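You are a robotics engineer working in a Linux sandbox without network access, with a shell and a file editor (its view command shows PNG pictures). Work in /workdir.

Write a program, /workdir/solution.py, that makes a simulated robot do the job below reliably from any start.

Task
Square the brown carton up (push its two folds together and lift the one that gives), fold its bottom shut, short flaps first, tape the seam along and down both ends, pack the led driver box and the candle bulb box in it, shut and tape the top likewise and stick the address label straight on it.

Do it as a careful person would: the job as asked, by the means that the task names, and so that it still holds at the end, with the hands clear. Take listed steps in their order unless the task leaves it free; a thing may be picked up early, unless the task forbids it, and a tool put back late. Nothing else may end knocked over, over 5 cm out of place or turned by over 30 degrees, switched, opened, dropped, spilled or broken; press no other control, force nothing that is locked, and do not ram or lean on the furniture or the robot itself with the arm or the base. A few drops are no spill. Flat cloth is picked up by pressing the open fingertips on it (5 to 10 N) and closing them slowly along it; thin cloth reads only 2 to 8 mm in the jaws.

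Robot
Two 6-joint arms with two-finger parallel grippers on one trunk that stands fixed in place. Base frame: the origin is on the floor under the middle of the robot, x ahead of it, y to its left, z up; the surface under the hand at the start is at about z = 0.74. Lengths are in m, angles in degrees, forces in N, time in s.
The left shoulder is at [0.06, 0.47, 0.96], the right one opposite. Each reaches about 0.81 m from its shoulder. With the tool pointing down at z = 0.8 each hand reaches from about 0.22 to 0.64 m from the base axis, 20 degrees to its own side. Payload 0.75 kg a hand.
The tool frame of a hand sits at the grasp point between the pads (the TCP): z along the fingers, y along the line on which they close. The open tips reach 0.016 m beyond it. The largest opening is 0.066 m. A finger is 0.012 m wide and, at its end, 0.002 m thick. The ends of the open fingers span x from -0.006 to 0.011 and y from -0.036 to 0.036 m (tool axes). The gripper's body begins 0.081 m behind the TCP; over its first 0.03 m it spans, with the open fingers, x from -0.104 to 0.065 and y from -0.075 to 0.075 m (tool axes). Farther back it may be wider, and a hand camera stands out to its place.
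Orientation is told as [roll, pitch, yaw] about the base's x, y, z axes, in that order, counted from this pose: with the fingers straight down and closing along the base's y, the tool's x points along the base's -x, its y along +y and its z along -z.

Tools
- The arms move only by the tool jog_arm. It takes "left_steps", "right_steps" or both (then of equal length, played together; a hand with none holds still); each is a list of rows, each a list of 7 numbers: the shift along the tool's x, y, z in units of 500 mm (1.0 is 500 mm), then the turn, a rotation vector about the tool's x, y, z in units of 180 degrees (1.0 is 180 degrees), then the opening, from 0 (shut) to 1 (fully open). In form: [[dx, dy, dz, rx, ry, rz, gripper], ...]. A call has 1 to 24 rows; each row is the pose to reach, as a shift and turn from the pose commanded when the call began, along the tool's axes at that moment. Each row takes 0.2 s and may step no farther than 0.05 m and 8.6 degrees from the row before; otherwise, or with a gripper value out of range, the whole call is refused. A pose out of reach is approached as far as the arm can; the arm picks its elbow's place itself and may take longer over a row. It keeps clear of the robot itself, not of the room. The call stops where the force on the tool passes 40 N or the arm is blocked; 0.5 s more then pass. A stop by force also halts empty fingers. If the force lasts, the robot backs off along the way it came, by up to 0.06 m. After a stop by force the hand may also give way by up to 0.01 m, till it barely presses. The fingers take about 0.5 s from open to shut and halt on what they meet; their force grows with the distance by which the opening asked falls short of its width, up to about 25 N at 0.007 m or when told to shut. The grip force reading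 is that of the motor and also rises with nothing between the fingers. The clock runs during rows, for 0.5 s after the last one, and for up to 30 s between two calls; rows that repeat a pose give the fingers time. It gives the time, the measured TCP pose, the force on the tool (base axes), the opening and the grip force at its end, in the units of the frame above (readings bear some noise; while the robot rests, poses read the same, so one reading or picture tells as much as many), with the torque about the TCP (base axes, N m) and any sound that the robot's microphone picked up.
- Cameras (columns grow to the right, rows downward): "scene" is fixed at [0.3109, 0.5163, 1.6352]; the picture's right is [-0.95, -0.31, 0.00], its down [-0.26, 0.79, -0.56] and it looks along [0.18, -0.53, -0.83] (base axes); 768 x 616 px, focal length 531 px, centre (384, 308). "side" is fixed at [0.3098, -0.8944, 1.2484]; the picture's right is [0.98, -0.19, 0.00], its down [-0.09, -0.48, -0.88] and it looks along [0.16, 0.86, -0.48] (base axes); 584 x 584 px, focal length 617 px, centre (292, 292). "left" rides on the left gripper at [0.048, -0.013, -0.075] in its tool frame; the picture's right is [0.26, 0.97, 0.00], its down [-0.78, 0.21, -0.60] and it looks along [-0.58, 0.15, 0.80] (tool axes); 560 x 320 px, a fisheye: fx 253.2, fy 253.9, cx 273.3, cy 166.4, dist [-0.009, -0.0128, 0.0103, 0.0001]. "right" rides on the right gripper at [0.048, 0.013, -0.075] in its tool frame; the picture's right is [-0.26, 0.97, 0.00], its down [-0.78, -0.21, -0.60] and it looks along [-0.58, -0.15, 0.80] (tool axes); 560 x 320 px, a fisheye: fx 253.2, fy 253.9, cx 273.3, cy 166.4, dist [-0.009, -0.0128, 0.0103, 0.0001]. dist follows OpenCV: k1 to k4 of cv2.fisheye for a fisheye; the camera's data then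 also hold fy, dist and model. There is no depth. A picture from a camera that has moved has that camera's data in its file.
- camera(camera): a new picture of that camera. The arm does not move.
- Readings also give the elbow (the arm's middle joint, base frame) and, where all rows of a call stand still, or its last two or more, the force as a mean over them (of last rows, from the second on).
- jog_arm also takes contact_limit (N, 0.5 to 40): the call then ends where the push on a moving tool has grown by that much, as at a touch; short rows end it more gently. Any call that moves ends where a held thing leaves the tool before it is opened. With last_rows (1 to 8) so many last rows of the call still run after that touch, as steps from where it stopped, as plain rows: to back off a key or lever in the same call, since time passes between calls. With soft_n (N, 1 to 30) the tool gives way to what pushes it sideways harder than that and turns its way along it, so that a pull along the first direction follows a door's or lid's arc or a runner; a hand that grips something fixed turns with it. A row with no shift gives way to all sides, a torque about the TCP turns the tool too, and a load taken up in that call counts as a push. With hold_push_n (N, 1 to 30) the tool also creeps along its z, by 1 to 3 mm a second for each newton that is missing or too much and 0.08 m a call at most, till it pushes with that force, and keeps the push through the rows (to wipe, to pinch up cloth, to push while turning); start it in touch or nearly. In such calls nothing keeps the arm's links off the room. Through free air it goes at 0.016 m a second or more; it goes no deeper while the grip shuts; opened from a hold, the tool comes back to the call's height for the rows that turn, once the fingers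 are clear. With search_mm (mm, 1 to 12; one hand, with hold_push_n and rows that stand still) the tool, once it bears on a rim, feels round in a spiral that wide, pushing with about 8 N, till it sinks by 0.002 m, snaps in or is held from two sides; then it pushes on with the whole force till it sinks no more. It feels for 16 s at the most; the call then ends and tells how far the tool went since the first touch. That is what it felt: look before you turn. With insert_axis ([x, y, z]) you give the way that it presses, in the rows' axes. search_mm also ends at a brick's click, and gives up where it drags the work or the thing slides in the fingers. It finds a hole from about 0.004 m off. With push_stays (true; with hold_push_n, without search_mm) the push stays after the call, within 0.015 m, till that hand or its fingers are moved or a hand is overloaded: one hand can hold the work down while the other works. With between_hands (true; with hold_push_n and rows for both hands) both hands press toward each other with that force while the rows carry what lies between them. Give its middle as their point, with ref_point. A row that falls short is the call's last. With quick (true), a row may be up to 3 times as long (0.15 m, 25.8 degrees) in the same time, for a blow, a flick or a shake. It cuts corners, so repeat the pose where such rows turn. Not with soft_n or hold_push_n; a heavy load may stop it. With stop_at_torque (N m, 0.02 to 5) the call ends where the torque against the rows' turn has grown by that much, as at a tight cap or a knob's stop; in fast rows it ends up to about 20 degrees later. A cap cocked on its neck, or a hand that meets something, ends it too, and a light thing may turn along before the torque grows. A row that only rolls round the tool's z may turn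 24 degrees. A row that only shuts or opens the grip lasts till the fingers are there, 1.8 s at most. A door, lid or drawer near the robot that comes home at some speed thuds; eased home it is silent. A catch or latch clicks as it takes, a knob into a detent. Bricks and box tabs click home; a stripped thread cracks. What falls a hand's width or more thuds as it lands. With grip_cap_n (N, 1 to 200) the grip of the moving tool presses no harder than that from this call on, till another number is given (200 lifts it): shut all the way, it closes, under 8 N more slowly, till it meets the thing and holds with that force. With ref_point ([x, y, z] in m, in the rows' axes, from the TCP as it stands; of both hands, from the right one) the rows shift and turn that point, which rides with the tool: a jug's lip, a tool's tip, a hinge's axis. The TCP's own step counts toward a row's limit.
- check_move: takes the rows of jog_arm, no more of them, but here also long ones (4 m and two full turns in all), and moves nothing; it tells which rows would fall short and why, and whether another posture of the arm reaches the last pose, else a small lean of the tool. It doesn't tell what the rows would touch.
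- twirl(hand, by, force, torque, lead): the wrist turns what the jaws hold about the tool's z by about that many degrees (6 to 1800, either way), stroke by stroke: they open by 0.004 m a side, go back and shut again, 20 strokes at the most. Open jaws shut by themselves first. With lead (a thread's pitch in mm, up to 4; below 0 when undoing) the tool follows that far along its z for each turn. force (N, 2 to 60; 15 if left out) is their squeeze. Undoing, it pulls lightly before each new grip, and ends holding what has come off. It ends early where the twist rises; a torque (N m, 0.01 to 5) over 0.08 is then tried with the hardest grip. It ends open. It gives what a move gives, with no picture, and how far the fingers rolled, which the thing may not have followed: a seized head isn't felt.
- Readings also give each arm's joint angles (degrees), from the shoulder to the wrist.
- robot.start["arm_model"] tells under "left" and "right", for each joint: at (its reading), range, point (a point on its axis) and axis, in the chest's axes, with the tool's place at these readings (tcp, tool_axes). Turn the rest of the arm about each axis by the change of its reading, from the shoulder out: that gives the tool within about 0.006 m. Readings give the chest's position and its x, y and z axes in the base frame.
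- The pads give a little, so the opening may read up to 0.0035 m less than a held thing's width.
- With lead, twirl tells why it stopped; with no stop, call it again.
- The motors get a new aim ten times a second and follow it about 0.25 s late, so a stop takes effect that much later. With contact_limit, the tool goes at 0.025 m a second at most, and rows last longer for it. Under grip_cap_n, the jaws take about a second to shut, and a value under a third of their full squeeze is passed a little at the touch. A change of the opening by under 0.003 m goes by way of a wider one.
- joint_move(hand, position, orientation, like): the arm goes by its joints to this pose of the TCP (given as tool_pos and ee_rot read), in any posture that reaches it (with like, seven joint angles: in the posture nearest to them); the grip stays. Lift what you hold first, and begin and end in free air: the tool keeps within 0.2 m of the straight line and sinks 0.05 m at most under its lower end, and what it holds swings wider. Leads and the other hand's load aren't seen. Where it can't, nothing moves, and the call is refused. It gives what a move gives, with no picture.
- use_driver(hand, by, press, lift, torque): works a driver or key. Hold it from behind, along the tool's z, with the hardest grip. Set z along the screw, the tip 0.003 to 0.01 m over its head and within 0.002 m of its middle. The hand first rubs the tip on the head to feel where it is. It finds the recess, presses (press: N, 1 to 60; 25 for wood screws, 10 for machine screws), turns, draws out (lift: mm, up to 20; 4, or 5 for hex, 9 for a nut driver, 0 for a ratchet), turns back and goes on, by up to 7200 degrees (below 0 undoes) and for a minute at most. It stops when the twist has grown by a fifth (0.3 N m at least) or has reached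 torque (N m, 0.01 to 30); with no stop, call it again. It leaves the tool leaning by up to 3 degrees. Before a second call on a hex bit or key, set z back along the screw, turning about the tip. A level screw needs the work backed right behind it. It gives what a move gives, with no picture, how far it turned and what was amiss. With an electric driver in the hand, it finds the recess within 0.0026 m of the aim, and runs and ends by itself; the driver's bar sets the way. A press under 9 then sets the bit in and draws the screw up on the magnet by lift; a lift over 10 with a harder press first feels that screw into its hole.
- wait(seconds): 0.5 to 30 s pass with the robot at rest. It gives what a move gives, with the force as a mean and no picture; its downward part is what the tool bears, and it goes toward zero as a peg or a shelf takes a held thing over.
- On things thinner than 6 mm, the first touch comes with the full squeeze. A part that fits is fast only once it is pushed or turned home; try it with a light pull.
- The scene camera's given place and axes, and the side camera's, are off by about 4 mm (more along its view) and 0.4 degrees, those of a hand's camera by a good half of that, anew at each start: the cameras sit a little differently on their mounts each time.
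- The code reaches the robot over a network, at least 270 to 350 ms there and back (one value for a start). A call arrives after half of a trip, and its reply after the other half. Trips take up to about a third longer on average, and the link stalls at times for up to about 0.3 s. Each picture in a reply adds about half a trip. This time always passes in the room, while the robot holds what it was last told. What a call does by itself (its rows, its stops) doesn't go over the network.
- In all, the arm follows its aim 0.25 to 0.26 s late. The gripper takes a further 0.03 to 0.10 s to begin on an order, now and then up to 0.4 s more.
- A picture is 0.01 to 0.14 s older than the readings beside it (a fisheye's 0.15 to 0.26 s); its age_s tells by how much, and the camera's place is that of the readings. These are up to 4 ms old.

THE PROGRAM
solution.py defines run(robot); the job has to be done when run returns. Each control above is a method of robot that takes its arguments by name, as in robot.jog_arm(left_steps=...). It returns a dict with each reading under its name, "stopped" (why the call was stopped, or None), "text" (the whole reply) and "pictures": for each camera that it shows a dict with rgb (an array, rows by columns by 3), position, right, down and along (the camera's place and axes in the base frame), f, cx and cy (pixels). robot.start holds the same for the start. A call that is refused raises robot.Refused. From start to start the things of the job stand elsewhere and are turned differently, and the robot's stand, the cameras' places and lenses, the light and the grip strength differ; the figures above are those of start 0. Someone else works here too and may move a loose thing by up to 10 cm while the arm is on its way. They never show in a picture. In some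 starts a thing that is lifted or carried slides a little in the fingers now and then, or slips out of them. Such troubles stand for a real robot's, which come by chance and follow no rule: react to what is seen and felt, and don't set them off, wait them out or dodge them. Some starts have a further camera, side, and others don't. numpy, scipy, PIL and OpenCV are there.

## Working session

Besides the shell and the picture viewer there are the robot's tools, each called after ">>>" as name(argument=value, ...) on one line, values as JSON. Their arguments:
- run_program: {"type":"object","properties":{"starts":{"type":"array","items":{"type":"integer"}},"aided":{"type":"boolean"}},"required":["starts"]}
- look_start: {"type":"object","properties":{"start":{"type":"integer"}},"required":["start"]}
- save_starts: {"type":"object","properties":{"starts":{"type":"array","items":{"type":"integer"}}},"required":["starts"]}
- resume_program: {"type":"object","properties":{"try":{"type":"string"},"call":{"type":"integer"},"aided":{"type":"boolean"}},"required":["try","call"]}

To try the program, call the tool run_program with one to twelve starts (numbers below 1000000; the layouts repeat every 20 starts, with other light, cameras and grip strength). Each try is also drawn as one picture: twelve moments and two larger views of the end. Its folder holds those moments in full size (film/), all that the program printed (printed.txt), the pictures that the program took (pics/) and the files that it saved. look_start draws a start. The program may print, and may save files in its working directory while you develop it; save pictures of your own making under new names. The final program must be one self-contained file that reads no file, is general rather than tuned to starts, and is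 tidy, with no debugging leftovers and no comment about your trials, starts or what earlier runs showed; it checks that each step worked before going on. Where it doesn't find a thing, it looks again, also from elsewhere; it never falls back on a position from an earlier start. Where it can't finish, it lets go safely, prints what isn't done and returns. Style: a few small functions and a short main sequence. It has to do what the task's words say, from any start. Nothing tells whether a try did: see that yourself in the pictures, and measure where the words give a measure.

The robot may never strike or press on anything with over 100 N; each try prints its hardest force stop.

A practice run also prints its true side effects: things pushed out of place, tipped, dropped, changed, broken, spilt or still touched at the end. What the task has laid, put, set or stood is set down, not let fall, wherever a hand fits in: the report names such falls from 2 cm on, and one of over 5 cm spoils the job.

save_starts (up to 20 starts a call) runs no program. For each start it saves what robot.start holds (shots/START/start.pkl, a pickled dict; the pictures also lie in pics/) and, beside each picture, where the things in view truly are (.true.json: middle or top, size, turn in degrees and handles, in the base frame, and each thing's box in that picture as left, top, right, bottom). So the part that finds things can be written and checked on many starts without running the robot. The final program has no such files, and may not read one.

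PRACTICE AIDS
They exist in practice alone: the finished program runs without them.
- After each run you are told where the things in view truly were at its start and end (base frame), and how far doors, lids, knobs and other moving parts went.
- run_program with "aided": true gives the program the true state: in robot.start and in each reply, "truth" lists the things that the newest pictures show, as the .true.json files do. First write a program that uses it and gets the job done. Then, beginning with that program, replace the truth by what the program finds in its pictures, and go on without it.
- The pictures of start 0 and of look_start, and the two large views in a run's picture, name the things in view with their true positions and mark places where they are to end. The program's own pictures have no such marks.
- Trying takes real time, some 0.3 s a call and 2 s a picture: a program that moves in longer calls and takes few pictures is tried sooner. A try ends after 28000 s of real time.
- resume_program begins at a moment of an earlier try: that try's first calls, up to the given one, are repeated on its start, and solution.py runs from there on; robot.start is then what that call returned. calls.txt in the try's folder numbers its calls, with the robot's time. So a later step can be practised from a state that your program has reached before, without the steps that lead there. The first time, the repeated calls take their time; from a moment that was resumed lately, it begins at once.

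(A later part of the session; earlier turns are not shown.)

```bash
cd /workdir && cat src/d_tape.py
```

```text
# ---------------------------------------------------------------- taping

# In the gun's own axes (x from the handle to the head, z along the roll's axle), from its middle.
ROLLER, GUN_GRASP = vec(0.141, -0.050, 0), vec(-0.045, -0.017, -0.021)
ROLLER_RADIUS = 0.0125

# The gun in the jaws: where the fingertips are on it, their angle to its handle, and how far
# the roller's push pries it round between them.
Hold = namedtuple("Hold", "tip pivot pry")


def in_hand(arm, pose):
    """The gun's origin and axes from the fingertips' x and z on it in mm, the pivot, the pry and its twist."""
    tip, axes = arm.measured()
    gun = axes @ rot(Z, pose[4]) @ facing(X, pose[2]).T @ rot(Z, pose[3])
    return tip - gun @ vec(pose[0] / 1000, GUN_GRASP[1], 0.029 + pose[1] / 1000), gun


def check_hold(rig):
    """Brings the hold on the gun up to date from a picture of it."""
    arm, hold = rig.right, rig.hold
    if not 0.015 < arm.width < 0.035:
        raise Trouble("the tape gun is not in the jaws")
    shape = GUN._replace(parts=lambda *angles: GUN.parts(), angles=(0, 0), spread=(4, 3), place=partial(in_hand, arm))
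    pictures = [photograph(rig, arm)]
    pose, fit = max((refine(pictures, shape, vec(*1000 * hold.tip[::2], hold.pivot + more, 0, 0), (), (24, 16, 10, 6, 4))
                     for more in (-9, 0, 9)), key=lambda result: result[1])
    if fit > 0.45:
        rig.hold = hold = hold._replace(tip=vec(pose[0] / 1000, GUN_GRASP[1], pose[1] / 1000), pivot=pose[2])
    axes = facing(X, hold.pivot)
    arm.contact, arm.load = axes.T @ (ROLLER - hold.tip), (axes.T @ (0.02 * X - hold.tip), 3.0)
    report(rig, "hold %.2f %s" % (fit, pose.round().astype(int).tolist()))


def gun_aim(rig, roller, way, slope, force=NONE):
    """The hand for the roller at a point, with the handle rising at that slope along the tape's way."""
    tip, pivot, pry = rig.hold
    x, y = -way * cos(slope) - Z * sin(slope), -way * sin(slope) + Z * cos(slope)
    for skew in range(16):
        gun = rot(y, skew) @ np.c_[x, y, np.cross(x, y)]
        aim = Aim(roller + gun @ (tip - ROLLER), gun @ rot(Z, -pry) @ facing(X, pivot), 0, force)
        if rig.right.stretch(aim.tip, aim.axes) < REACH:
            break
    return aim


def feel_pry(rig, point, normal):
    """Reckons the pry from where the hand is, given that the roller bears on a face."""
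    tip, axes = rig.right.measured()
    gap = lambda pry: (tip + axes @ facing(X, rig.hold.pivot).T @ rot(Z, pry) @ (ROLLER - rig.hold.tip) - point) @ normal
    options = np.clip(rig.hold.pry + np.arange(-3, 3.1, 0.5), -8, 10)
    rig.hold = rig.hold._replace(pry=min(options, key=lambda pry: abs(gap(pry) - ROLLER_RADIUS)))


def roll(rig, edge, way, pry, *strokes, step=0.007, **options):
    """Takes the roller through strokes: how far along and above an edge it is, the slope, and its push and lift."""
    rig.hold = rig.hold if pry is None else rig.hold._replace(pry=pry)
    rig.go(rig.right, *[gun_aim(rig, edge + along * way + up * Z, way, slope, push * way + lift * Z)
                        for along, up, slope, push, lift in strokes], step=step, **options)
    report(rig, str(strokes[-1]))


def gun_grasp(arm, gun, along=GUN_GRASP[0]):
    """The open hand round the gun's handle, flatter if it is far and turned if the wrist would be at its stop."""
    tip = gun.centre + rot(Z, yaw_of(gun.u)) @ vec(along, *GUN_GRASP[1:])
    pitch = np.interp(arm.stretch(tip, facing(gun.u, 62)), (0.545, 0.575), (62, 53))
    for yaw in (0, 3, -3, 6, -6, 9, -9, 12, -12):
        aim = Aim(tip, facing(rot(Z, yaw) @ gun.u, pitch), 0.8)
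        if abs(arm.postures(tip, aim.axes)[0][5]) < HIGH[5] - 9:
            break
    return aim


def over_gun(arm, grasp):
    """The way from where the gun is gripped up and back toward the shoulder."""
    back = unit(at_height(arm.shoulder - grasp.tip, 0))
    return [grasp._replace(tip=grasp.tip + out * back + up * Z) for out, up in ((0, 0.09), (0.02, 0.16), (0.1, 0.28))]


def grip_gun(rig):
    """Grips the tape gun by its handle and returns where it lies."""
    arm, gun = rig.right, find_gun(rig)
    grasp = gun_grasp(arm, gun)
    rig.approach(arm, *over_gun(arm, grasp)[1::-1], then=[grasp], hold=1)
    gun = confirm(rig, arm, GUN, gun)
    grasp = gun_grasp(arm, gun)
    rig.go(arm, grasp._replace(tip=grasp.tip - 0.045 * grasp.axes[:, 2]), grasp, step=0.012, hold=1)
    rig.go(arm, Aim(grip=0), hold=5, grip_cap_n=15)
    rig.hold = Hold(GUN_GRASP, 62, 0)
    if not 0.015 < arm.width < 0.03:
        raise Trouble("the tape gun is not in the jaws")
    return gun


def lift_gun(rig):
    """Lifts the gun in a light grip, so that its head sinks till its handle lies well between the fingers.

    The outstretched arm cannot bear it, so a far gun is first drawn nearer with its head on the table.
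    """
    arm, grasp = rig.right, rig.right.aim()
    out = at_height(grasp.tip - arm.shoulder, 0)
    near = grasp._replace(tip=grasp.tip - max(norm(out) - 0.575, 0) * unit(out))
    rig.hold, arm.load = Hold(GUN_GRASP + 0.006 * Z, 38, 0), (vec(0.035, 0, 0.055), 3.0)
    rig.go(arm, raised(grasp, 0.018), raised(near, 0.035), *over_gun(arm, near), step=0.014, hold=2)
    rig.go(arm, Aim(grip=0), hold=2, grip_cap_n=200)
    check_hold(rig)


def return_gun(rig, gun):
    """Lays the tape gun where it was."""
    arm = rig.right
    grasp = gun_grasp(arm, gun, rig.hold.tip[0] + 0.002)._replace(grip=0)
    rig.approach(arm, *over_gun(arm, grasp)[::-1], step=0.02)
    arm.contact, arm.load = NONE, (NONE, 0.0)
    rig.go(arm, raised(grasp, 0.004), step=0.008, hold=1)
    rig.go(arm, Aim(grip=0.8), hold=2)
    rig.shift(arm, 0.01 * Z - 0.06 * grasp.axes[:, 2], step=0.015)
    rig.shift(arm, 0.12 * Z)


def hold_seam(rig, carton):
    """Shuts both long flaps, and keeps them shut with the left fingers astride the seam, toward its near end."""
    u, left = carton.u, left_of(carton.u)
    shut = on_long(carton._replace(centre=carton.centre + 0.04 * u - 0.025 * left), 1, 90, press=1.4)
    spot = Aim(carton.centre - 0.053 * u + 0.008 * Z, facing(rot(Z, -14) @ u, 55), 1)
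    over = spot._replace(tip=spot.tip + 0.007 * left)
    rig.approach_both((raised(over, 0.09), raised(shut, 0.09)), (raised(over, 0.06), raised(shut, 0.045)))
    rig.go(rig.right, shut, step=0.008, hold=1)
    rig.go(rig.left, raised(over, 0.03), spot._replace(grip=0.85, force=-16 * Z), step=0.008, hold=1)
    rig.shift(rig.right, 0.1 * Z - 0.03 * left)
    if rig.left.measured()[0][2] > spot.tip[2] + 0.006:
        raise Trouble("the long flaps do not shut")


def hold_beside_seam(rig, carton):
    """Moves the left hand out of the gun's way, to press on the left flap alone."""
    inward = -left_of(carton.u)
    spot = Aim(carton.centre - 0.05 * inward + 0.008 * Z, lean(inward, 52, left_of(inward)), 0.7)
    aside = spot._replace(tip=spot.tip - 0.06 * inward + 0.03 * Z)
    rig.shift(rig.left, 0.014 * Z)
    rig.go(rig.left, Aim(rig.left.aim().tip - 0.1 * inward), aside, raised(spot, 0.015), raised(spot, 0.004))
    rig.go(rig.left, spot._replace(force=-16 * Z), hold=1)


def roll_up_far_wall(rig, edge, way, push):
    """Sticks the tape's end on the far wall and rolls it up to the edge; tells whether tape ran."""
    rig.hold = rig.hold._replace(pry=0)
    rig.approach(rig.right, *[gun_aim(rig, edge - 0.025 * way + up * Z, way, 68) for up in (0.07, 0.03)],
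                 then=[gun_aim(rig, edge + 0.2 * way, way, 45)], step=0.015)
    check_hold(rig)
    roll(rig, edge, way, 0, (-0.025, 0, 74, 0, 0), (-0.022, -0.041, 76, 0, 0), step=0.012)
    roll(rig, edge, way, 2, (-ROLLER_RADIUS, -0.041, 76, push, 0), hold=1)
    rig.heard = ""
    for up in (-0.042, -0.026, -0.006):
        feel_pry(rig, edge, -way)
        roll(rig, edge, way, None, (-ROLLER_RADIUS, up, 76, push, 1))
    roll(rig, edge, way, rig.hold.pry - 1, (-0.011, 0.007, 72, 3, 0))
    return "rip" in rig.heard


def roll_along(rig, edge, way, *spots):
    """Rolls the tape along the top, to so far from the far edge."""
    rig.heard = ""
    for along in spots:
        roll(rig, edge, way, None, (along, ROLLER_RADIUS, np.interp(along, (0, 0.2), (58, 44)), 1.5, -6), step=0.01)
        feel_pry(rig, edge, Z)
    if "snap" in rig.heard or "rip" not in rig.heard:
        raise Trouble("the tape has torn off on the top")


def roll_down_near_wall(rig, edge, way):
    """Takes the roller round the near edge, and rolls the tape down the wall."""
    give = max(rig.hold.pry, 2)
    roll(rig, edge, way, 0.5 * give, (-0.014, 0.014, 42, 0.5, -2))
    roll(rig, edge, way, 0, (-0.008, 0.022, 38, 0, 0), (0.02, 0.016, 32, 0, 0))
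    roll(rig, edge, way, -0.35 * give, (0.025, 0, 27, 0, 0), (0.022, -0.012, 26, 0, 0))
    roll(rig, edge, way, -0.7 * give, (ROLLER_RADIUS, -0.012, 26, -5, 0), hold=1)
    rig.heard = ""
    for up in (-0.01, -0.027, -0.044):
        feel_pry(rig, edge, way)
        roll(rig, edge, way, None, (ROLLER_RADIUS, up, 26, -5.5, 0))
    if "snap" in rig.heard or "rip" not in rig.heard:
        raise Trouble("the tape does not run down the near wall")


def cut_tape(rig, edge, way):
    """Tips the blade against the near wall till the tape snaps, and takes the gun away."""
    for slope in range(40, 65, 4):
        feel_pry(rig, edge, way)
        roll(rig, edge, way, None, (ROLLER_RADIUS, -0.042, slope, -3.5, 0), turn=3, hold=1)
        if "snap" in rig.heard:
            break
    roll(rig, edge, way, None, (0.03, -0.035, 52, 0, 0), (0.03, 0.04, 54, 0, 0), step=0.015)


def lay_tape(rig, carton):
    """Runs the gun up the far wall, along the seam and down the near wall."""
    way = -carton.u
    far, near = [carton.centre + s * 0.1037 * way + 0.0037 * Z for s in (-1, 1)]
    rig.ref = far, way
    if not any(roll_up_far_wall(rig, far, way, push) for push in (5, 6.5, 8)):
        raise Trouble("the tape does not stick on the far wall")
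    roll(rig, far, way, 1.5, (-0.003, 0.016, 66, 1.5, -1), (0.006, 0.014, 60, 1.5, -2))
    roll_along(rig, far, way, 0.014, 0.05)
    hold_beside_seam(rig, carton)
    check_hold(rig)
    roll_along(rig, far, way, 0.1, 0.15, 0.183)
    rig.ref = near, way
    roll_down_near_wall(rig, near, way)
    cut_tape(rig, near, way)


def clear_gun(rig, carton):
    """Takes the gun up and off to the right of the carton, and the left hand off the carton."""
    arm = rig.right
    tip, axes = arm.aim()[:2]
    roller = tip + axes @ arm.contact
    if norm(at_height(roller - carton.centre, 0)) < 0.2:
        rig.shift(arm, max(carton.centre[2] + 0.1 - roller[2], 0) * Z, step=0.015)
        rig.shift(arm, -0.08 * left_of(carton.u))
    rig.shift(rig.left, 0.02 * Z, step=0.008)
    rig.shift(rig.left, 0.04 * Z + 0.08 * left_of(carton.u))


def tape_seam(rig, height):
    """Tapes the upper seam, from down the far wall to down the near one."""
    carton = find_carton(rig, height, 95, 48)
    hold_seam(rig, carton)
    gun = grip_gun(rig)
    try:
        lift_gun(rig)
        lay_tape(rig, carton)
    finally:
        clear_gun(rig, carton)
        return_gun(rig, gun)
    rig.shift(rig.left, 0.06 * Z)
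    inspect_tape(rig, height)


def inspect_tape(rig, height):
    carton = find_carton(rig, height, 90, 90)
    ends = {arm: carton.centre - arm.side * 0.104 * carton.u - 0.025 * Z for arm in rig.arms}
    rig.swing({rig.left: [viewpoint(rig.left, ends[rig.left], 35, 42, 0.44, 0)],
               rig.right: [viewpoint(rig.right, ends[rig.right], 115, 38, 0.42, 0)]})
    pictures = [photograph(rig, arm) for arm in rig.arms]
```

```bash
cd /workdir && cat src/b1_vision.py src/b2_things.py src/b3_look.py
```

```text
# ---------------------------------------------------------------- pictures

TABLE_COLOUR = vec(130, 158, 164)
COLOURS = {
    "table": lambda h, s, v: (h > 160) & (h < 204) & (s > 0.09) & (s < 0.45) & (v > 0.15),
    "card": lambda h, s, v: (h > 10) & (h < 62) & (s > 0.1) & (v > 0.12) & ((h < 42) | (s < 0.33)),
    "lit card": lambda h, s, v: (h > 10) & (h < 62) & (s > 0.08) & (v > 0.45) & ((h < 42) | (s < 0.33)),
    "orange": lambda h, s, v: (h > 12) & (h < 45) & (s > 0.5) & (v > 0.15),
    "yellow": lambda h, s, v: (h > 42) & (h < 75) & (s > np.where(v > 0.7, 0.17, 0.3)) & (v > 0.25),
    "blue": lambda h, s, v: (h > 204) & (h < 238) & (s > np.where(v > 0.6, 0.17, 0.36)) & (v > 0.22),
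    "white": lambda h, s, v: (s < np.where((h > 120) & (h < 204), 0.08, 0.17)) & (v > 0.65),
    "grey": lambda h, s, v: (h > 204) & (h < 320) & (s < 0.36) & (v < 0.6),
}
GLOSSY = "yellow", "blue"
# What the open fingers hide in the left hand's picture, in pixels; the right hand's is its mirror image.
FINGERS = np.array([[(209, 88), (0, 92), (0, 320), (132, 320)], [(347, 126), (560, 212), (560, 320), (372, 320)]])
# Spreads points evenly round a face with four corners.
AROUND = np.array([np.interp(np.arange(0, 4, 0.1), range(5), np.r_[row, row[0]]) for row in np.eye(4)]).T
GRID = np.moveaxis(np.mgrid[0.15:0.9:0.01, -0.7:0.6:0.01, :1], 0, 3)[:, :, 0]


class Picture:
    """A picture from a hand's camera, with its colour cast taken out."""

    def __init__(self, arm, data):
        self.arm, self.joints = arm, arm.joints
        self.focal, self.middle, self.dist = vec(data["f"], data["fy"]), vec(data["cx"], data["cy"]), data["dist"]
        tip, axes = arm.forward(arm.joints)
        self.mount = axes.T @ (data["position"] - tip), axes.T @ np.c_[data["right"], data["down"], data["along"]]
        rgb = cv2.GaussianBlur(np.float32(data["rgb"]), (0, 0), 0.8)
        r, g, b = np.moveaxis(rgb, 2, 0)
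        table = rgb[(r < 0.93 * g) & (b > 0.9 * g) & (b < 1.16 * g) & (g > 70)]
        gain = TABLE_COLOUR / np.median(table, 0) if len(table) > 2000 else np.ones(3)
        self.rgb = np.float32(np.minimum(rgb * gain / gain.min(), 255))
        self.hsv = np.moveaxis(cv2.cvtColor(self.rgb / 255, cv2.COLOR_RGB2HSV), 2, 0)
        self.free = np.ones(r.shape, np.float32)
        cv2.fillPoly(self.free, np.int32((FINGERS - (280, 0)) * (arm.side, 1) + (280, 0)), 0)
        self.maps = {}

    def project(self, points):
        errors = self.arm.errors
        tip, axes = self.arm.forward(self.joints + errors[:6])
        seen = (points - tip - axes @ (self.mount[0] + errors[6:9] / 1000)) @ (axes @ rot(errors[9:]) @ self.mount[1])
        off = np.linalg.norm(seen[..., :2], axis=-1, keepdims=True) + 1e-9
        angle = np.arctan2(off, seen[..., 2:])
        stretch = np.polyval([*self.dist[::-1], 1], np.minimum(angle ** 2, 2))
        return self.middle - 0.5 + self.focal * seen[..., :2] / off * angle * stretch

    def evidence(self, colour):
        """A map that is 1 on the colour, -1 on the bare table, and in between where it may be hidden."""
        if colour not in self.maps:
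            kinds = [COLOURS[name](*self.hsv) for name in (colour, "white", "table", "grey")]
            glare = 0.6 if colour in GLOSSY else 0
            self.maps[colour] = np.float32(np.select(kinds, [1, glare, -1, -0.4]) * self.free)
        return self.maps[colour]

    def cover(self, faces, rim=0):
        """A map that is 1 where the faces would show and -1 in a rim round them."""
        mask = np.zeros_like(self.free)
        outlines = np.int32(4 * self.project(AROUND[::2] @ faces))
        if rim:
            cv2.polylines(mask, outlines, True, -1, 2 * rim, shift=2)
        for outline in outlines:
            cv2.fillPoly(mask, [outline], 1, shift=2)
        return mask

    def outline(self, colour, faces, reach):
        """Looks for the faces' outline: which of their points lie on it, and its place and normal there."""
        pixels = self.project(AROUND @ faces)
        step = (np.roll(pixels, -1, 1) - pixels).reshape(-1, 2)
        length = np.linalg.norm(step, axis=1)
        pixels, normal = pixels.reshape(-1, 2), step[:, ::-1] * (1, -1) / (length[:, None] + 1e-9)
        mask = cv2.morphologyEx(self.cover(faces), cv2.MORPH_CLOSE, np.ones((7, 7), np.uint8))
        outward = np.round(sample(mask, pixels - 2.5 * normal) - sample(mask, pixels + 2.5 * normal))
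        stride = np.ceil(4 / (length + 0.1))
        nth = np.arange(len(pixels)) % 10
        index = np.flatnonzero((outward != 0) & (nth > 0) & (nth % stride == stride // 2))
        normal = normal[index] * outward[index, None]
        offsets = np.arange(-reach - 3, reach + 3.1, 0.5)
        lines = pixels[index, None] + offsets[:, None] * normal[:, None]
        change = np.linalg.norm([gaussian_filter1d(sample(self.rgb[..., c], lines), 1.2, order=1) for c in range(3)],
                                axis=0)[:, 6:-6]
        evidence, free = sample(self.evidence(colour), lines), sample(self.free, lines) > 0.99
        fall = np.maximum(evidence[:, :-12] - evidence[:, 12:], 0) * free[:, :-12] * free[:, 12:]
        best = np.argmax(change * fall * (1 - 0.5 * (offsets[6:-6] / reach) ** 2), axis=1)
        peak = change ** 2 * (np.abs(np.arange(change.shape[1]) - best[:, None]) <= 3)
        place = peak @ offsets[6:-6] / (peak.sum(1) + 1e-9)
        visible = free[:, len(offsets) // 2]
        place[(change * fall)[np.arange(len(index)), best] < 2.5] = np.nan
        return index[visible], (pixels[index] + place[:, None] * normal)[visible], normal[visible]


def sample(image, pixels):
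    return map_coordinates(image, [pixels[..., 1], pixels[..., 0]], order=1)


# ---------------------------------------------------------------- fitting shapes to pictures

def on_table(pose):
    """The origin and the axes of a shape from its x and y in mm and its yaw."""
    return vec(*pose[:2] / 1000, TABLE), rot(Z, pose[2])


# A pose is three numbers that place reads, and the shape's own angles, which are expected within spread
# of the values given. parts takes those and gives {colour: faces}. A search begins at each of the starts.
Shape = namedtuple("Shape", "name parts angles spread starts place",
                   defaults=((), (), np.arange(0, 360, 24)[:, None], on_table))


def placed(shape, pose):
    origin, axes = shape.place(pose)
    return {colour: origin + faces @ axes.T for colour, faces in shape.parts(*pose[3:]).items()}


def match(pictures, shape, pose):
    """How well the shape covers its colours, with the table round it."""
    return sum(np.vdot(picture.cover(faces, 4), picture.evidence(colour))
               for colour, faces in placed(shape, pose).items() for picture in pictures)


def coloured(pictures, shape, pose):
    """Whether the shape shows its colours: 1 if it does, less if they are scant."""
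    seen = np.concatenate([picture.evidence(colour)[picture.cover(faces) * picture.free > 0]
                           for colour, faces in placed(shape, pose).items() for picture in pictures])
    return np.clip(min(5 * np.sum(seen == 1), 1.8 * np.sum(seen)) / max(len(seen), 300), 0, 1)


def climb(pictures, shape, pose, sizes):
    """Shifts the pose in steps of those sizes for as long as it matches better."""
    best = match(pictures, shape, pose)
    steps = block_diag(2 * rot(Z, pose[2])[:2, :2].T, np.diag([1, *np.ones(len(shape.angles)) * 0.6]))[:4]
    start = pose
    for size, step in product(sizes, (*steps, *-steps)):
        while np.abs(pose + size * step - start)[2:].max() < 25:
            score = match(pictures, shape, pose + size * step)
            if score <= best:
                break
            best, pose = score, pose + size * step
    return best, pose


def search(pictures, shape):
    """The likeliest rough poses of the shape, wherever it is on the table."""
    colour, faces = next(iter(shape.parts(*shape.angles).items()))
    grid = GRID + (TABLE + faces[..., 2].mean()) * Z
    votes = sum(sample(picture.evidence(colour), picture.project(grid)) for picture in pictures)
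    size = 60 * faces[..., :2].reshape(-1, 2).std(0).mean()
    votes = gaussian_filter(votes, size) - 0.7 * gaussian_filter(votes, 2.5 * size)
    peaks = votes == maximum_filter(votes, 7)
    for spot in grid[peaks][np.argsort(-votes[peaks])[:3]]:
        found = []
        for start in shape.starts:
            shift = spot - placed(shape, vec(0, 0, *start))[colour].mean((0, 1))
            found.append(climb(pictures, shape, vec(*1000 * shift[:2], *start), (10, 6)))
        for _, pose in sorted(found, key=lambda entry: -entry[0])[:4]:
            yield climb(pictures, shape, pose, (6, 3, 3, 1.5))[1]


def refine(pictures, shape, pose, arms=(), reaches=(10, 6, 4, 3)):
    """Fits the pose, and the errors of those arms, to outlines; also tells how well it fits, 0 to 1."""
    def misses(values):
        for arm, errors in zip(arms, values[len(pose):].reshape(-1, 12)):
            arm.errors = errors
        parts = placed(shape, values[:len(pose)])
        return np.concatenate([np.sum((picture.project((AROUND @ parts[colour]).reshape(-1, 3)[index]) - found)
                                      * normal, axis=1) for picture, colour, index, found, normal in outlines])

    values = np.concatenate([pose, *[arm.errors for arm in arms]])
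    expected = np.concatenate([pose[:3], shape.angles, np.zeros(12 * len(arms))])
    stiffness = block_diag(np.diag(vec(30, 30, 15, *shape.spread) ** -2), *[arm.error_stiffness() for arm in arms])
    for reach in reaches:
        outlines = [(picture, colour, *picture.outline(colour, faces, reach))
                    for colour, faces in placed(shape, values[:len(pose)]).items() for picture in pictures]
        miss = misses(values)
        seen = ~np.isnan(miss)
        slopes = np.array([(misses(values + 0.01 * e) - miss)[seen] / 0.01 for e in np.eye(len(values))]).T
        step = np.zeros(len(values))
        for _ in range(8):
            weights = 0.15 / (1 + ((miss[seen] + slopes @ step) / (0.3 * reach)) ** 2)
            step = np.linalg.solve(slopes.T * weights @ slopes + stiffness,
                                   stiffness @ (expected - values) - slopes.T * weights @ miss[seen])
        values = values + step
    miss, pose = misses(values), values[:len(pose)]
    return pose, np.sum(np.abs(miss) < 2) / max(len(miss), 25) * coloured(pictures, shape, pose)


def recognise(pictures, shape):
    """The pose of the shape in the pictures, and how well it fits there."""
    return max((refine(pictures, shape, pose) for pose in search(pictures, shape)), key=lambda fit: fit[1])


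# ---------------------------------------------------------------- the things of the job

Thing = namedtuple("Thing", "centre u")
Tube = namedtuple("Tube", "centre u angle")
Carton = namedtuple("Carton", "centre u skew shorts longs")
INVERTED, UPRIGHT = TABLE + 0.1715, TABLE + 0.1035


def panel(a, b, across):
    return [a, b, b + across, a + across]


def prism(outline, low, high):
    """The sides and the top of an upright block or cylinder."""
    n = len(outline)
    ring = [vec(*corner, high) for corner in outline] * 2
    return np.array([panel(ring[i], ring[i + 1], (low - high) * Z) for i in range(n)]
                    + [ring[i:i + 2] + ring[i + n // 2:i + n // 2 + 2] for i in range(n // 2 if n > 4 else 1)])


def block(x, y, length, width, low, high):
    return prism(vec(x, y) + np.array([(1, 1), (-1, 1), (-1, -1), (1, -1)]) * (length / 2, width / 2), low, high)


def disc(x, y, radius, low, high):
    return prism([vec(x, y) + radius * heading(deg)[:2] for deg in range(0, 360, 30)], low, high)


def flat_parts():
    faces = [panel(vec(-0.171, -0.05, 0.007), vec(-0.029, -0.05, 0.012), 0.1 * Y),
             panel(vec(-0.029, -0.05, 0.0125), vec(0.171, -0.05, 0.0125), 0.1 * Y)]
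    for s in (1, -1):
        faces += [panel(vec(-0.167, s * 0.048, 0.007), vec(-0.029, s * 0.048, 0.012), s * 0.0705 * Y),
                  panel(vec(-0.029, s * 0.048, 0.0125), vec(0.168, s * 0.048, 0.0125), s * 0.0732 * Y)]
    return {"lit card": np.array(faces)}


def tube_parts(angle):
    up = 0.143 * vec(cos(angle), 0, sin(angle))
    ring = [corner + vec(0, -0.1205, 0.002) for corner in panel(-0.102 * X, 0.102 * X, up)] * 2
    return {"card": np.array([panel(ring[i], ring[i + 1], 0.241 * Y) for i in range(4)])}


def carton_parts(height, skew, *flaps):
    """The walls, and the near and far short flaps and the right and left long ones, folded in so far."""
    across, top = heading(90 + skew), (height - TABLE) * Z
    faces = [panel(-0.1 * X - 0.07 * across, 0.1 * X - 0.07 * across, 0.14 * across)] if height < INVERTED else []
    for angle, (out, along) in zip(flaps, ((-X, across), (X, across), (-across, X), (across, X))):
        reach, half, lower = (0.1037, 0.0725, 0.0037) if along is across else (0.0737, 0.1025, 0)
        a, b = top + reach * out - half * along, top + reach * out + half * along
        flap = 0.072 * (Z * cos(angle) - out * sin(angle))
        faces += [panel(a, b, -top), panel(a + 0.005 * along - lower * Z, b - 0.005 * along - lower * Z, flap)]
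    return {"card": np.array(faces)}


def carton_shape(height, shorts, longs):
    """The standing carton, its short and its long flaps folded in by about so much."""
    angles = 0, shorts, shorts, longs, longs
    return Shape("carton", partial(carton_parts, height), angles, (4, 10, 10, 15, 15),
                 [(yaw, *angles) for yaw in range(-115, 46, 20)])


def fixed(name, **parts):
    return Shape(name, lambda: parts)


FLAT = Shape("carton", flat_parts)
TUBE = Shape("carton", tube_parts, (60,), (40,), list(product((-105, -90, -75), (5, 30, 55, 80, 105))))
BOXES = [fixed("led driver box", blue=block(0, 0, 0.135, 0.05, 0, 0.04)),
         fixed("candle bulb box", yellow=block(0, 0, 0.135, 0.05, 0, 0.04))]
GUN = fixed("tape gun", orange=disc(0.038, 0.01, 0.055, 0.004, 0.054),
            blue=np.r_[block(-0.087, -0.017, 0.129, 0.02, 0.014, 0.044), disc(0.038, 0.01, 0.038, 0.054, 0.054)])
LABEL = fixed("address label", white=block(0, 0, 0.076, 0.114, 0.075, 0.075)[4:], grey=block(0, 0.026, 0.12, 0.118, 0, 0.075))


# ---------------------------------------------------------------- looking

# A view is the line of sight's yaw (inward) and pitch, the wrist's distance and the hand's roll.
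CALIBRATION_VIEWS = (45, 48, 0.48, -70), (105, 48, 0.45, 70), (80, 68, 0.46, 130), (20, 65, 0.5, -20)
OTHER_VIEWS = (0, 0, 0, 0), (-8, -6, 0.02, 0), (-25, -12, 0.04, 0), (10, 6, 0.08, 40), (-15, -4, 0.1, -40), (0, 0, 0.02, 0)


def viewpoint(arm, target, yaw, pitch, distance, roll):
    """The aim at which the hand's camera looks at the target, the wrist that far off or as near as it gets."""
    wanted = target - distance * (heading(-arm.side * yaw) * cos(pitch) - Z * sin(pitch)) - arm.shoulder
    wrist = arm.shoulder + unit(wanted) * np.clip(norm(wanted), 0.27, 0.56)
    sight = unit(target - wrist)
    axes = rot(sight, arm.side * roll) @ frame(sight, -left_of(sight)) @ rot(Y, 8)
    posture = arm.postures(wrist + HAND * axes[:, 2], axes)[0]
    return Aim(*arm.forward(np.clip(posture, LOW + 20, HIGH - 20)), 1)


def rest(rig, *arms):
    """Takes hands out of the way."""
    rig.swing({arm: [Aim(vec(0.3, 0.45 * arm.side, 1.04), facing(-arm.side * Y, 80), 1)] for arm in arms})


def photograph(rig, arm):
    return Picture(arm, rig.call("camera", camera=arm.name)["pictures"][arm.name])


def look(rig, arms, target, view):
    rig.swing({arm: [viewpoint(arm, target, *view)] for arm in arms})
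    return [photograph(rig, arm) for arm in arms]


def spot_of(pose, height=TABLE):
    return vec(*pose[:2] / 1000, height)


def locate(rig, shape, arms, height, view, enough=0.75):
    """Looks for a thing where it was last, then from elsewhere; gives its pose and the pictures."""
    for change in OTHER_VIEWS:
        target = at_height(rig.places[shape.name], height)
        pictures = look(rig, arms, target, np.add(view, change))
        pose, fit = recognise(pictures, shape)
        if fit > enough:
            rig.places[shape.name] = spot_of(pose)
            if norm(spot_of(pose, height) - target) < 0.11:
                return pose, pictures
    raise Trouble(f"the {shape.name} is not to be seen as it should be")


def confirm(rig, arm, shape, thing):
    """The thing as the hand sees it from close by, just before taking it."""
    pose, fit = refine([photograph(rig, arm)], shape, vec(*1000 * thing.centre[:2], yaw_of(thing.u)), (), (16, 12, 8, 5, 4))
    if fit < 0.4:
        raise Trouble(f"the {shape.name} has moved")
    return Thing(spot_of(pose, thing.centre[2]), heading(pose[2]))


def slots_first(pictures, pose):
    """The flat carton's pose, turned so that the slots between its flaps lie where its model has them."""
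    def contrast(yaw):
        lines = np.moveaxis(np.mgrid[-0.036:-0.022:0.001, -0.11:0.11:0.005, :1], 0, 3)[:, :, 0]
        points = spot_of(pose, TABLE + 0.012) + lines @ rot(Z, yaw).T
        pixels = [(picture, picture.project(points)) for picture in pictures]
        return sum(np.std(sample(picture.hsv[2], at), 0) @ np.min(sample(picture.evidence("card"), at) > 0, 0)
                   for picture, at in pixels)
    return vec(*pose[:2], max(pose[2], pose[2] + 180, key=contrast))


def find_flat(rig, arms):
    pose, pictures = locate(rig, FLAT, arms, TABLE, (62, 54, 0.54, 0), 0.65)
    pose = refine(pictures, FLAT, slots_first(pictures, pose))[0]
    return Thing(spot_of(pose), heading(pose[2]))


def calibrate(rig):
    """Learns the errors of both arms from pictures of the flat carton, and returns these."""
    pictures, before = [], [arm.errors for arm in rig.arms]
    for arm in rig.arms:
        pictures += [look(rig, [arm], rig.places[FLAT.name], view)[0] for view in CALIBRATION_VIEWS]
        rest(rig, arm)
    pose = refine(pictures, FLAT, recognise(pictures[3:4], FLAT)[0], rig.arms, (24, 20, 16, 12, 8, 6))[0]
    pose, fit = refine(pictures, FLAT, slots_first(pictures, pose), rig.arms, (6, 4, 3, 3))
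    for arm, errors in zip(rig.arms, before):
        arm.errors = arm.errors if fit > 0.8 else errors
        arm.planned = arm.planned + (arm.errors - errors)[:6]
    if fit <= 0.8:
        raise Trouble("the pictures of the flat carton do not agree")
    rig.places[FLAT.name] = spot_of(pose)
    return pictures


def survey(rig):
    """Calibrates the arms, and finds the table's front edge and the things on the table."""
    rest(rig, *rig.arms)
    pictures = look(rig, [rig.left], vec(0.45, 0.15, TABLE), (50, 60, 0.58, 0))
    rig.places[FLAT.name] = spot_of(recognise(pictures, FLAT)[0])
    pictures = calibrate(rig)
    pixels = [(picture, picture.project(GRID + TABLE * Z)) for picture in pictures]
    bare = sum(sample(picture.evidence("table"), at) > 0.9 for picture, at in pixels)
    rig.edge = GRID[np.argmax(np.mean(bare > 1, 1) > 0.2), 0, 0] - 0.005
    pictures = [look(rig, [rig.right], vec(x, y, TABLE), (yaw, 58, 0.52, 0))[0]
                for x, y, yaw in ((0.4, -0.05, 60), (0.55, -0.15, 40), (0.4, -0.3, 60), (0.65, -0.45, 30))]
    for shape in (*BOXES, GUN, LABEL):
        rig.places[shape.name] = spot_of(recognise(pictures, shape)[0])


def find_tube(rig):
    """The lying carton and the angle at which its walls stand; u points to the right."""
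    pose, _ = locate(rig, TUBE, rig.arms, TABLE + 0.05, (68, 50, 0.56, 0))
    return Tube(spot_of(pose), heading(pose[2]), pose[3])


def find_carton(rig, height, shorts, longs):
    """The standing carton, its upper flaps folded in by about those angles; u points ahead or to the right."""
    pose, _ = locate(rig, carton_shape(height, shorts, longs), rig.arms, height - 0.03, (75, 50, 0.56, 0))
    return Carton(spot_of(pose, height), heading(pose[2]), pose[3], pose[4:6], pose[6:])


def find_thing(rig, shape, height, view, enough=0.7):
    pose, _ = locate(rig, shape, [rig.right], TABLE + height, view, enough)
    return Thing(spot_of(pose, TABLE + height), heading(pose[2]))


def find_box(rig, shape):
    return find_thing(rig, shape, 0.02, (60, 55, 0.43, 0))


def find_gun(rig):
    return find_thing(rig, GUN, 0.029, (0, 62, 0.43, 180))


def find_label(rig):
    return find_thing(rig, LABEL, 0.075, (50, 55, 0.42, 0), 0.5)
```

```bash
cd /workdir && cat src/c_carton.py
```

```text
# ---------------------------------------------------------------- squaring the carton up

def pair(pose):
    """The aims of the left and the right hand from pose(-1) and pose(1)."""
    return pose(-1), pose(1)


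def drag_flat(rig, start, *goals):
    """Drags the flat carton with the left fingertips pressed on its middle."""
    points = [p + 0.009 * Z for p in (start, *goals)]
    axes = reach_down(rig.left, points, heading(70))
    rig.approach(rig.left, Aim(points[0] + 0.07 * Z, axes, 0), Aim(points[0] + 0.015 * Z))
    rig.go(rig.left, Aim(points[0], force=-5 * Z), *map(Aim, points[1:]), step=0.015, hold=1)
    rig.shift(rig.left, 0.07 * Z)


def push_track(flat, corner, angle):
    """Contact points, push directions and centres while a push near a corner turns the flat carton."""
    track, centre, n = [], flat.centre, 1 + int(abs(angle) / 4)
    for i in range(n + 1):
        u = rot(Z, angle * i / n) @ flat.u
        push = corner * np.sign(angle) * left_of(u)
        track.append((centre + corner * 0.145 * u - 0.121 * push, push, centre))
        centre = centre + push * 0.08 * np.radians(abs(angle) / n)
    return track


def turning_plan(rig, flat, angle):
    """The corner to push and the shift that gives the flat carton and the hand room for the turn."""
    plans = []
    for corner in (1, -1):
        track = push_track(flat, corner, angle)
        shift = vec(max(0.43, rig.edge + 0.16), 0.24, TABLE) - (track[0][2] + track[-1][2]) / 2
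        xs = [(point - 0.03 * push + shift)[0] for point, push, _ in track]
        extra = max(0.28 - min(xs), 0) - max(max(xs) - 0.63, 0)
        plans.append((abs(extra), corner, shift + extra * X))
    return min(plans)[1:]


def turn_flat(rig, flat, angle):
    """Turns the flat carton by about that angle with a push on its edge."""
    angle = np.clip(angle - 2 * np.sign(angle), -60, 60) / 1.1
    corner, shift = turning_plan(rig, flat, angle)
    if norm(shift) > 0.03:
        drag_flat(rig, flat.centre, flat.centre + shift)
        return
    track = [(point - 0.010 * push + 0.004 * Z, push) for point, push, _ in push_track(flat, corner, angle)]
    axes = reach_down(rig.left, [point - 0.03 * push for point, push in track], heading(70))
    first, last = track[0][0] - 0.022 * track[0][1], track[-1][0] - 0.012 * track[-1][1]
    rig.approach(rig.left, Aim(first + 0.07 * Z, axes, 0), Aim(first))
    rig.go(rig.left, *[Aim(point) for point, _ in track], Aim(last), step=0.015)
    rig.shift(rig.left, 0.07 * Z)


def place_flat(rig):
    """Brings the flat carton between the hands, the fold that gives on the right."""
    goal = vec(np.clip(rig.edge + 0.1, 0.365, 0.41), 0.04, TABLE)
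    for _ in range(24):
        flat = find_flat(rig, [rig.left])
        angle = wrap(-90 - yaw_of(flat.u))
        near = norm(flat.centre - goal) < 0.06
        if abs(angle) > (12 if near else 6):
            turn_flat(rig, flat, angle)
        elif norm(flat.centre - goal) > 0.02:
            drag_flat(rig, flat.centre, vec(goal[0], flat.centre[1], TABLE), goal)
        else:
            return
    raise Trouble("the flat carton does not go to its place")


def chisel(tube):
    """The left hand as a stop at the fold that stays on the table."""
    return Aim(tube.centre - 0.101 * tube.u + 0.003 * Z, lean(tube.u, 42, -tube.u), 0)


def on_wall(tube, angle, along, out=0.0):
    """A point on the lying tube's right wall when that stands at the given angle."""
    up, normal = tube.u * cos(angle) + Z * sin(angle), tube.u * sin(angle) - Z * cos(angle)
    return tube.centre + 0.1 * tube.u + 0.0037 * Z + along * up + out * normal


def open_tube(rig, flat):
    """Pushes the two folds together and lifts the right one till the walls stand."""
    u, tube = flat.u, Tube(flat.centre - 0.07 * flat.u, flat.u, 0)
    ramp = lambda tilt: lean(-u, tilt, -left_of(u))
    stop, lift = chisel(tube), Aim(flat.centre + 0.173 * u + 0.006 * Z, ramp(32), 1)
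    apart = stop._replace(tip=stop.tip - 0.013 * u), lift._replace(tip=lift.tip + 0.013 * u)
    rig.approach_both(raised_pair(apart, 0.1), raised_pair(apart, 0.012))
    rig.both([aim._replace(tip=aim.tip - 0.003 * Z, force=-2 * Z) for aim in apart], hold=2)
    stop = stop._replace(tip=at_height(stop.tip, rig.left.measured()[0][2] + 0.0015))
    low = at_height(lift.tip, rig.right.measured()[0][2] - 0.002)
    squeeze = lambda force, tip, tilt=32: (stop._replace(force=force * u), Aim(tip, ramp(tilt), 1, -force * u))
    rig.both(squeeze(3, low), step=0.006, hold=1)
    rig.both(squeeze(5, low + 0.017 * Z), step=0.006, hold=1)
    rig.both(squeeze(12, low + 0.017 * Z), hold=2)
    arc = [(17, 0.141, 8, 35), (37, 0.138, 5, 40), (57, 0.134, 4, 45), (77, 0.129, 4, 50), (86, 0.129, 3, 50)]
    arc += [(70, 0.131, 0, 48), (50, 0.135, 0, 45), (30, 0.138, 0, 45)]
    rig.both(*[squeeze(force, on_wall(tube, angle, r), tilt) for angle, r, force, tilt in arc], step=0.012)
    rig.both(*[[Aim(arm.aim().tip - 0.05 * arm.side * u + up * Z, force=NONE) for arm in rig.arms] for up in (0.01, 0.15)])


def hook(tube, angle, force=NONE):
    """The right hand with one finger behind the right wall and the other over the top wall."""
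    axes = lean(-tube.u, np.interp(angle, [37, 90], [60, 32]), Z - tube.u)
    return Aim(on_wall(tube, angle, 0.128, 0.007) + 0.015 * axes[:, 1], axes, 0.45, force)


def set_creases(rig, tube, most):
    """Bends the walls past square, so far that they spring back to square."""
    u, stop, start = tube.u, chisel(tube), hook(tube, tube.angle)
    apart = stop._replace(tip=stop.tip - 0.013 * u), start._replace(tip=start.tip + 0.04 * u)
    rig.approach_both(raised_pair(apart, 0.12), raised_pair(apart, 0.012))
    rig.go(rig.left, Aim(apart[0].tip - 0.003 * Z, force=-2 * Z), hold=2)
    rig.go(rig.left, Aim(at_height(stop.tip, rig.left.measured()[0][2] + 0.0015), force=NONE), step=0.006)
    rig.go(rig.right, start, *[hook(tube, a, -3 * u) for a in np.linspace(tube.angle, 90, 6)], step=0.012)
    rig.go(rig.right, Aim(rig.right.aim().tip - 0.004 * Z, force=-3 * u - 8 * Z), hold=1)
    top = lambda a: Aim(on_wall(tube, a, 0.14) - 0.058 * u + 0.003 * Z, lean(u, 38, -u), 0,
                        -np.interp(a, [90, 130], [10, 5]) * Z)
    aside = rig.left.aim().tip - 0.04 * u
    rig.go(rig.left, Aim(aside + 0.01 * Z, force=NONE), Aim(at_height(aside, TABLE + 0.185)),
           raised(top(90), 0.035), raised(top(90), 0.008))
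    rig.go(rig.left, top(90), hold=1)
    rig.go(rig.right, Aim(rig.right.aim().tip + 0.015 * Z + 0.01 * u, force=NONE),
           Aim(rig.right.aim().tip + 0.06 * Z + 0.1 * u))
    angles = np.linspace(90, most, 7)
    rig.go(rig.left, *map(top, angles), step=0.012, hold=2)
    rig.go(rig.left, *[raised(top(a), 0.004) for a in np.linspace(most, 100, 4)], step=0.015)
    rig.shift(rig.left, 0.06 * Z)


def square_up(rig):
    """Makes a square tube of the flat carton."""
    for _ in range(5):
        tube = find_tube(rig)
        if abs(tube.angle - 90) < 12:
            return
        if tube.angle > 20:
            set_creases(rig, tube, 133 if tube.angle < 60 else 140)
        else:
            open_tube(rig, find_flat(rig, rig.arms))
    raise Trouble("the carton does not stay square")


def clamp(centre, axis, half, pitch, roll=0, force=0):
    """Both hands on opposite walls; axis points to the right hand, roll turns about it."""
    return pair(lambda s: Aim(centre + s * half * axis, rot(axis, roll) @ facing(-s * axis, pitch),
                              0.75, -s * force * axis))


def work_place(rig):
    """Where the standing carton is packed, and the direction of its seam there."""
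    x = np.clip(rig.edge + 0.095, 0.35, 0.405)
    return vec(x, -0.5 * (x - 0.35), TABLE), heading(-27 - 100 * (x - 0.35))


def taping_place(rig):
    place, u = work_place(rig)
    return place - 0.025 * Y, rot(Z, 5) @ u


def stand_up(rig):
    """Stands the lying tube on its top flaps."""
    tube = find_tube(rig)
    centre = on_wall(tube, tube.angle, 0.07) - 0.1 * tube.u
    place = vec(work_place(rig)[0][0] + 0.015, 0.02, TABLE + 0.121)
    wide = clamp(centre, tube.u, 0.135, 35)
    carry = [clamp(at_height(centre, TABLE + 0.155), tube.u, 0.104, 15, 0, 8),
             clamp(place + 0.034 * Z, -Y, 0.104, 0, -90, 8)]
    rig.approach_both(raised_pair(wide, 0.12), wide, then=carry)
    rig.both(clamp(centre, tube.u, 0.104, 35, 0, 8), step=0.01, hold=2)
    rig.both(*carry, step=0.02, turn=5)
    rig.both(clamp(place, -Y, 0.104, 0, -90, 8), step=0.01, hold=1)
    rig.both(clamp(place, -Y, 0.13, 0, -90), step=0.01)
    rig.both(clamp(place + 0.13 * Z, -Y, 0.18, 20, -45))


# ---------------------------------------------------------------- folding the flaps

def straddle(carton, s, inside, height, tilt, grip=1.0, force=NONE):
    """A hand across the end wall at s: its inner fingertip so far inside it and above its hinge."""
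    u = carton.u
    axes = rot(u, 8) @ lean(-s * u, tilt, -u)
    finger = carton.centre + s * (0.1 - inside) * u + (height - 0.002) * Z
    return Aim(finger - s * 0.033 * grip * axes[:, 1], axes, grip, force)


def on_short(carton, s, angle):
    """The inner finger on the short flap at s, which is folded in by that angle."""
    up, push = vec(sin(angle), cos(angle)), vec(cos(angle), -sin(angle))
    inside, height = 0.04 * up - 0.004 * push
    force = 3 * (-s * carton.u * push[0] + Z * push[1])
    return straddle(carton, s, inside, height, np.interp(angle, [0, 90], [25, 5]), force=force)


def deep(carton, s, grip=1.0, force=NONE):
    """A hand with the end wall at s midway between its fingers."""
    return straddle(carton, s, 0.033 * grip, -0.02, 0, grip, force)


def push_shorts(rig, carton, then=()):
    """Folds both short flaps in from outside and dips the inner fingers into the carton."""
    ready = pair(lambda s: straddle(carton, s, -0.04, 0.048, 25))
    rig.approach_both(raised_pair(ready, 0.07), ready, then=then)
    rig.both(*[pair(lambda s: on_short(carton, s, a)) for a in range(0, 91, 15)], step=0.012)
    rig.both(pair(lambda s: deep(carton, s, 1, 2 * s * carton.u - 3.5 * Z)), step=0.008, hold=1)


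def fold_bottom_shorts(rig):
    """Creases the short flaps against the walls and, holding it by them, turns the carton for taping."""
    carton = find_carton(rig, INVERTED, 0, 0)
    place, u = taping_place(rig)
    turn = wrap(yaw_of(u) - yaw_of(carton.u))
    way = [carton._replace(centre=carton.centre + t * at_height(place - carton.centre, 0) + 0.008 * Z,
                           u=rot(Z, t * turn) @ carton.u) for t in np.linspace(0, 1, 7)]
    goal = way[-1]._replace(centre=way[-1].centre - 0.008 * Z)
    carry = [pair(lambda s: deep(c, s, 0)) for c in way + [goal]]
    push_shorts(rig, carton, carry)
    rig.both(pair(lambda s: deep(carton, s, 0)), hold=3)
    if not all(0.002 < arm.width < 0.012 for arm in rig.arms):
        raise Trouble("the short flaps are not pinched")
    rig.both(*carry, step=0.015, turn=4, hold=1)
    rig.both(pair(lambda s: deep(goal, s)), hold=1)
    rig.both(pair(lambda s: straddle(goal, s, 0.025, 0.01, 0)), step=0.015)
    rig.shift(rig.arms, 0.085 * Z)


def on_long(carton, s, angle, out=0.007, press=1.0, radius=0.055):
    """A hand on the long flap on its side s, which is folded in by that angle."""
    inward = s * left_of(carton.u)
    up, push = inward * sin(angle) + Z * cos(angle), inward * cos(angle) - Z * sin(angle)
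    tip = carton.centre - 0.07 * inward + radius * up - out * push
    force = press * 0.0066 * (0.42 * max(angle, 0) + 5) / radius * push
    axes = facing(inward, np.interp(angle, [0, 90], [25, 40])) if s < 0 else lean(inward, 40, left_of(inward))
    return Aim(tip, axes, 0.7, force)


def fold_bottom_longs(rig):
    """Creases both long flaps at once; they spring half open again."""
    carton = find_carton(rig, INVERTED, 100, 0)
    ready = pair(lambda s: on_long(carton, s, 0, 0.025, 0))
    fold = [pair(lambda s: on_long(carton, s, a)) for a in range(0, 91, 15)]
    rig.approach_both(raised_pair(ready, 0.06), ready, then=fold)
    rig.both(*fold, step=0.012, hold=1)
    rig.both(pair(lambda s: on_long(carton, s, 40, 0.015, 0)), raised_pair(ready, 0.06))
```

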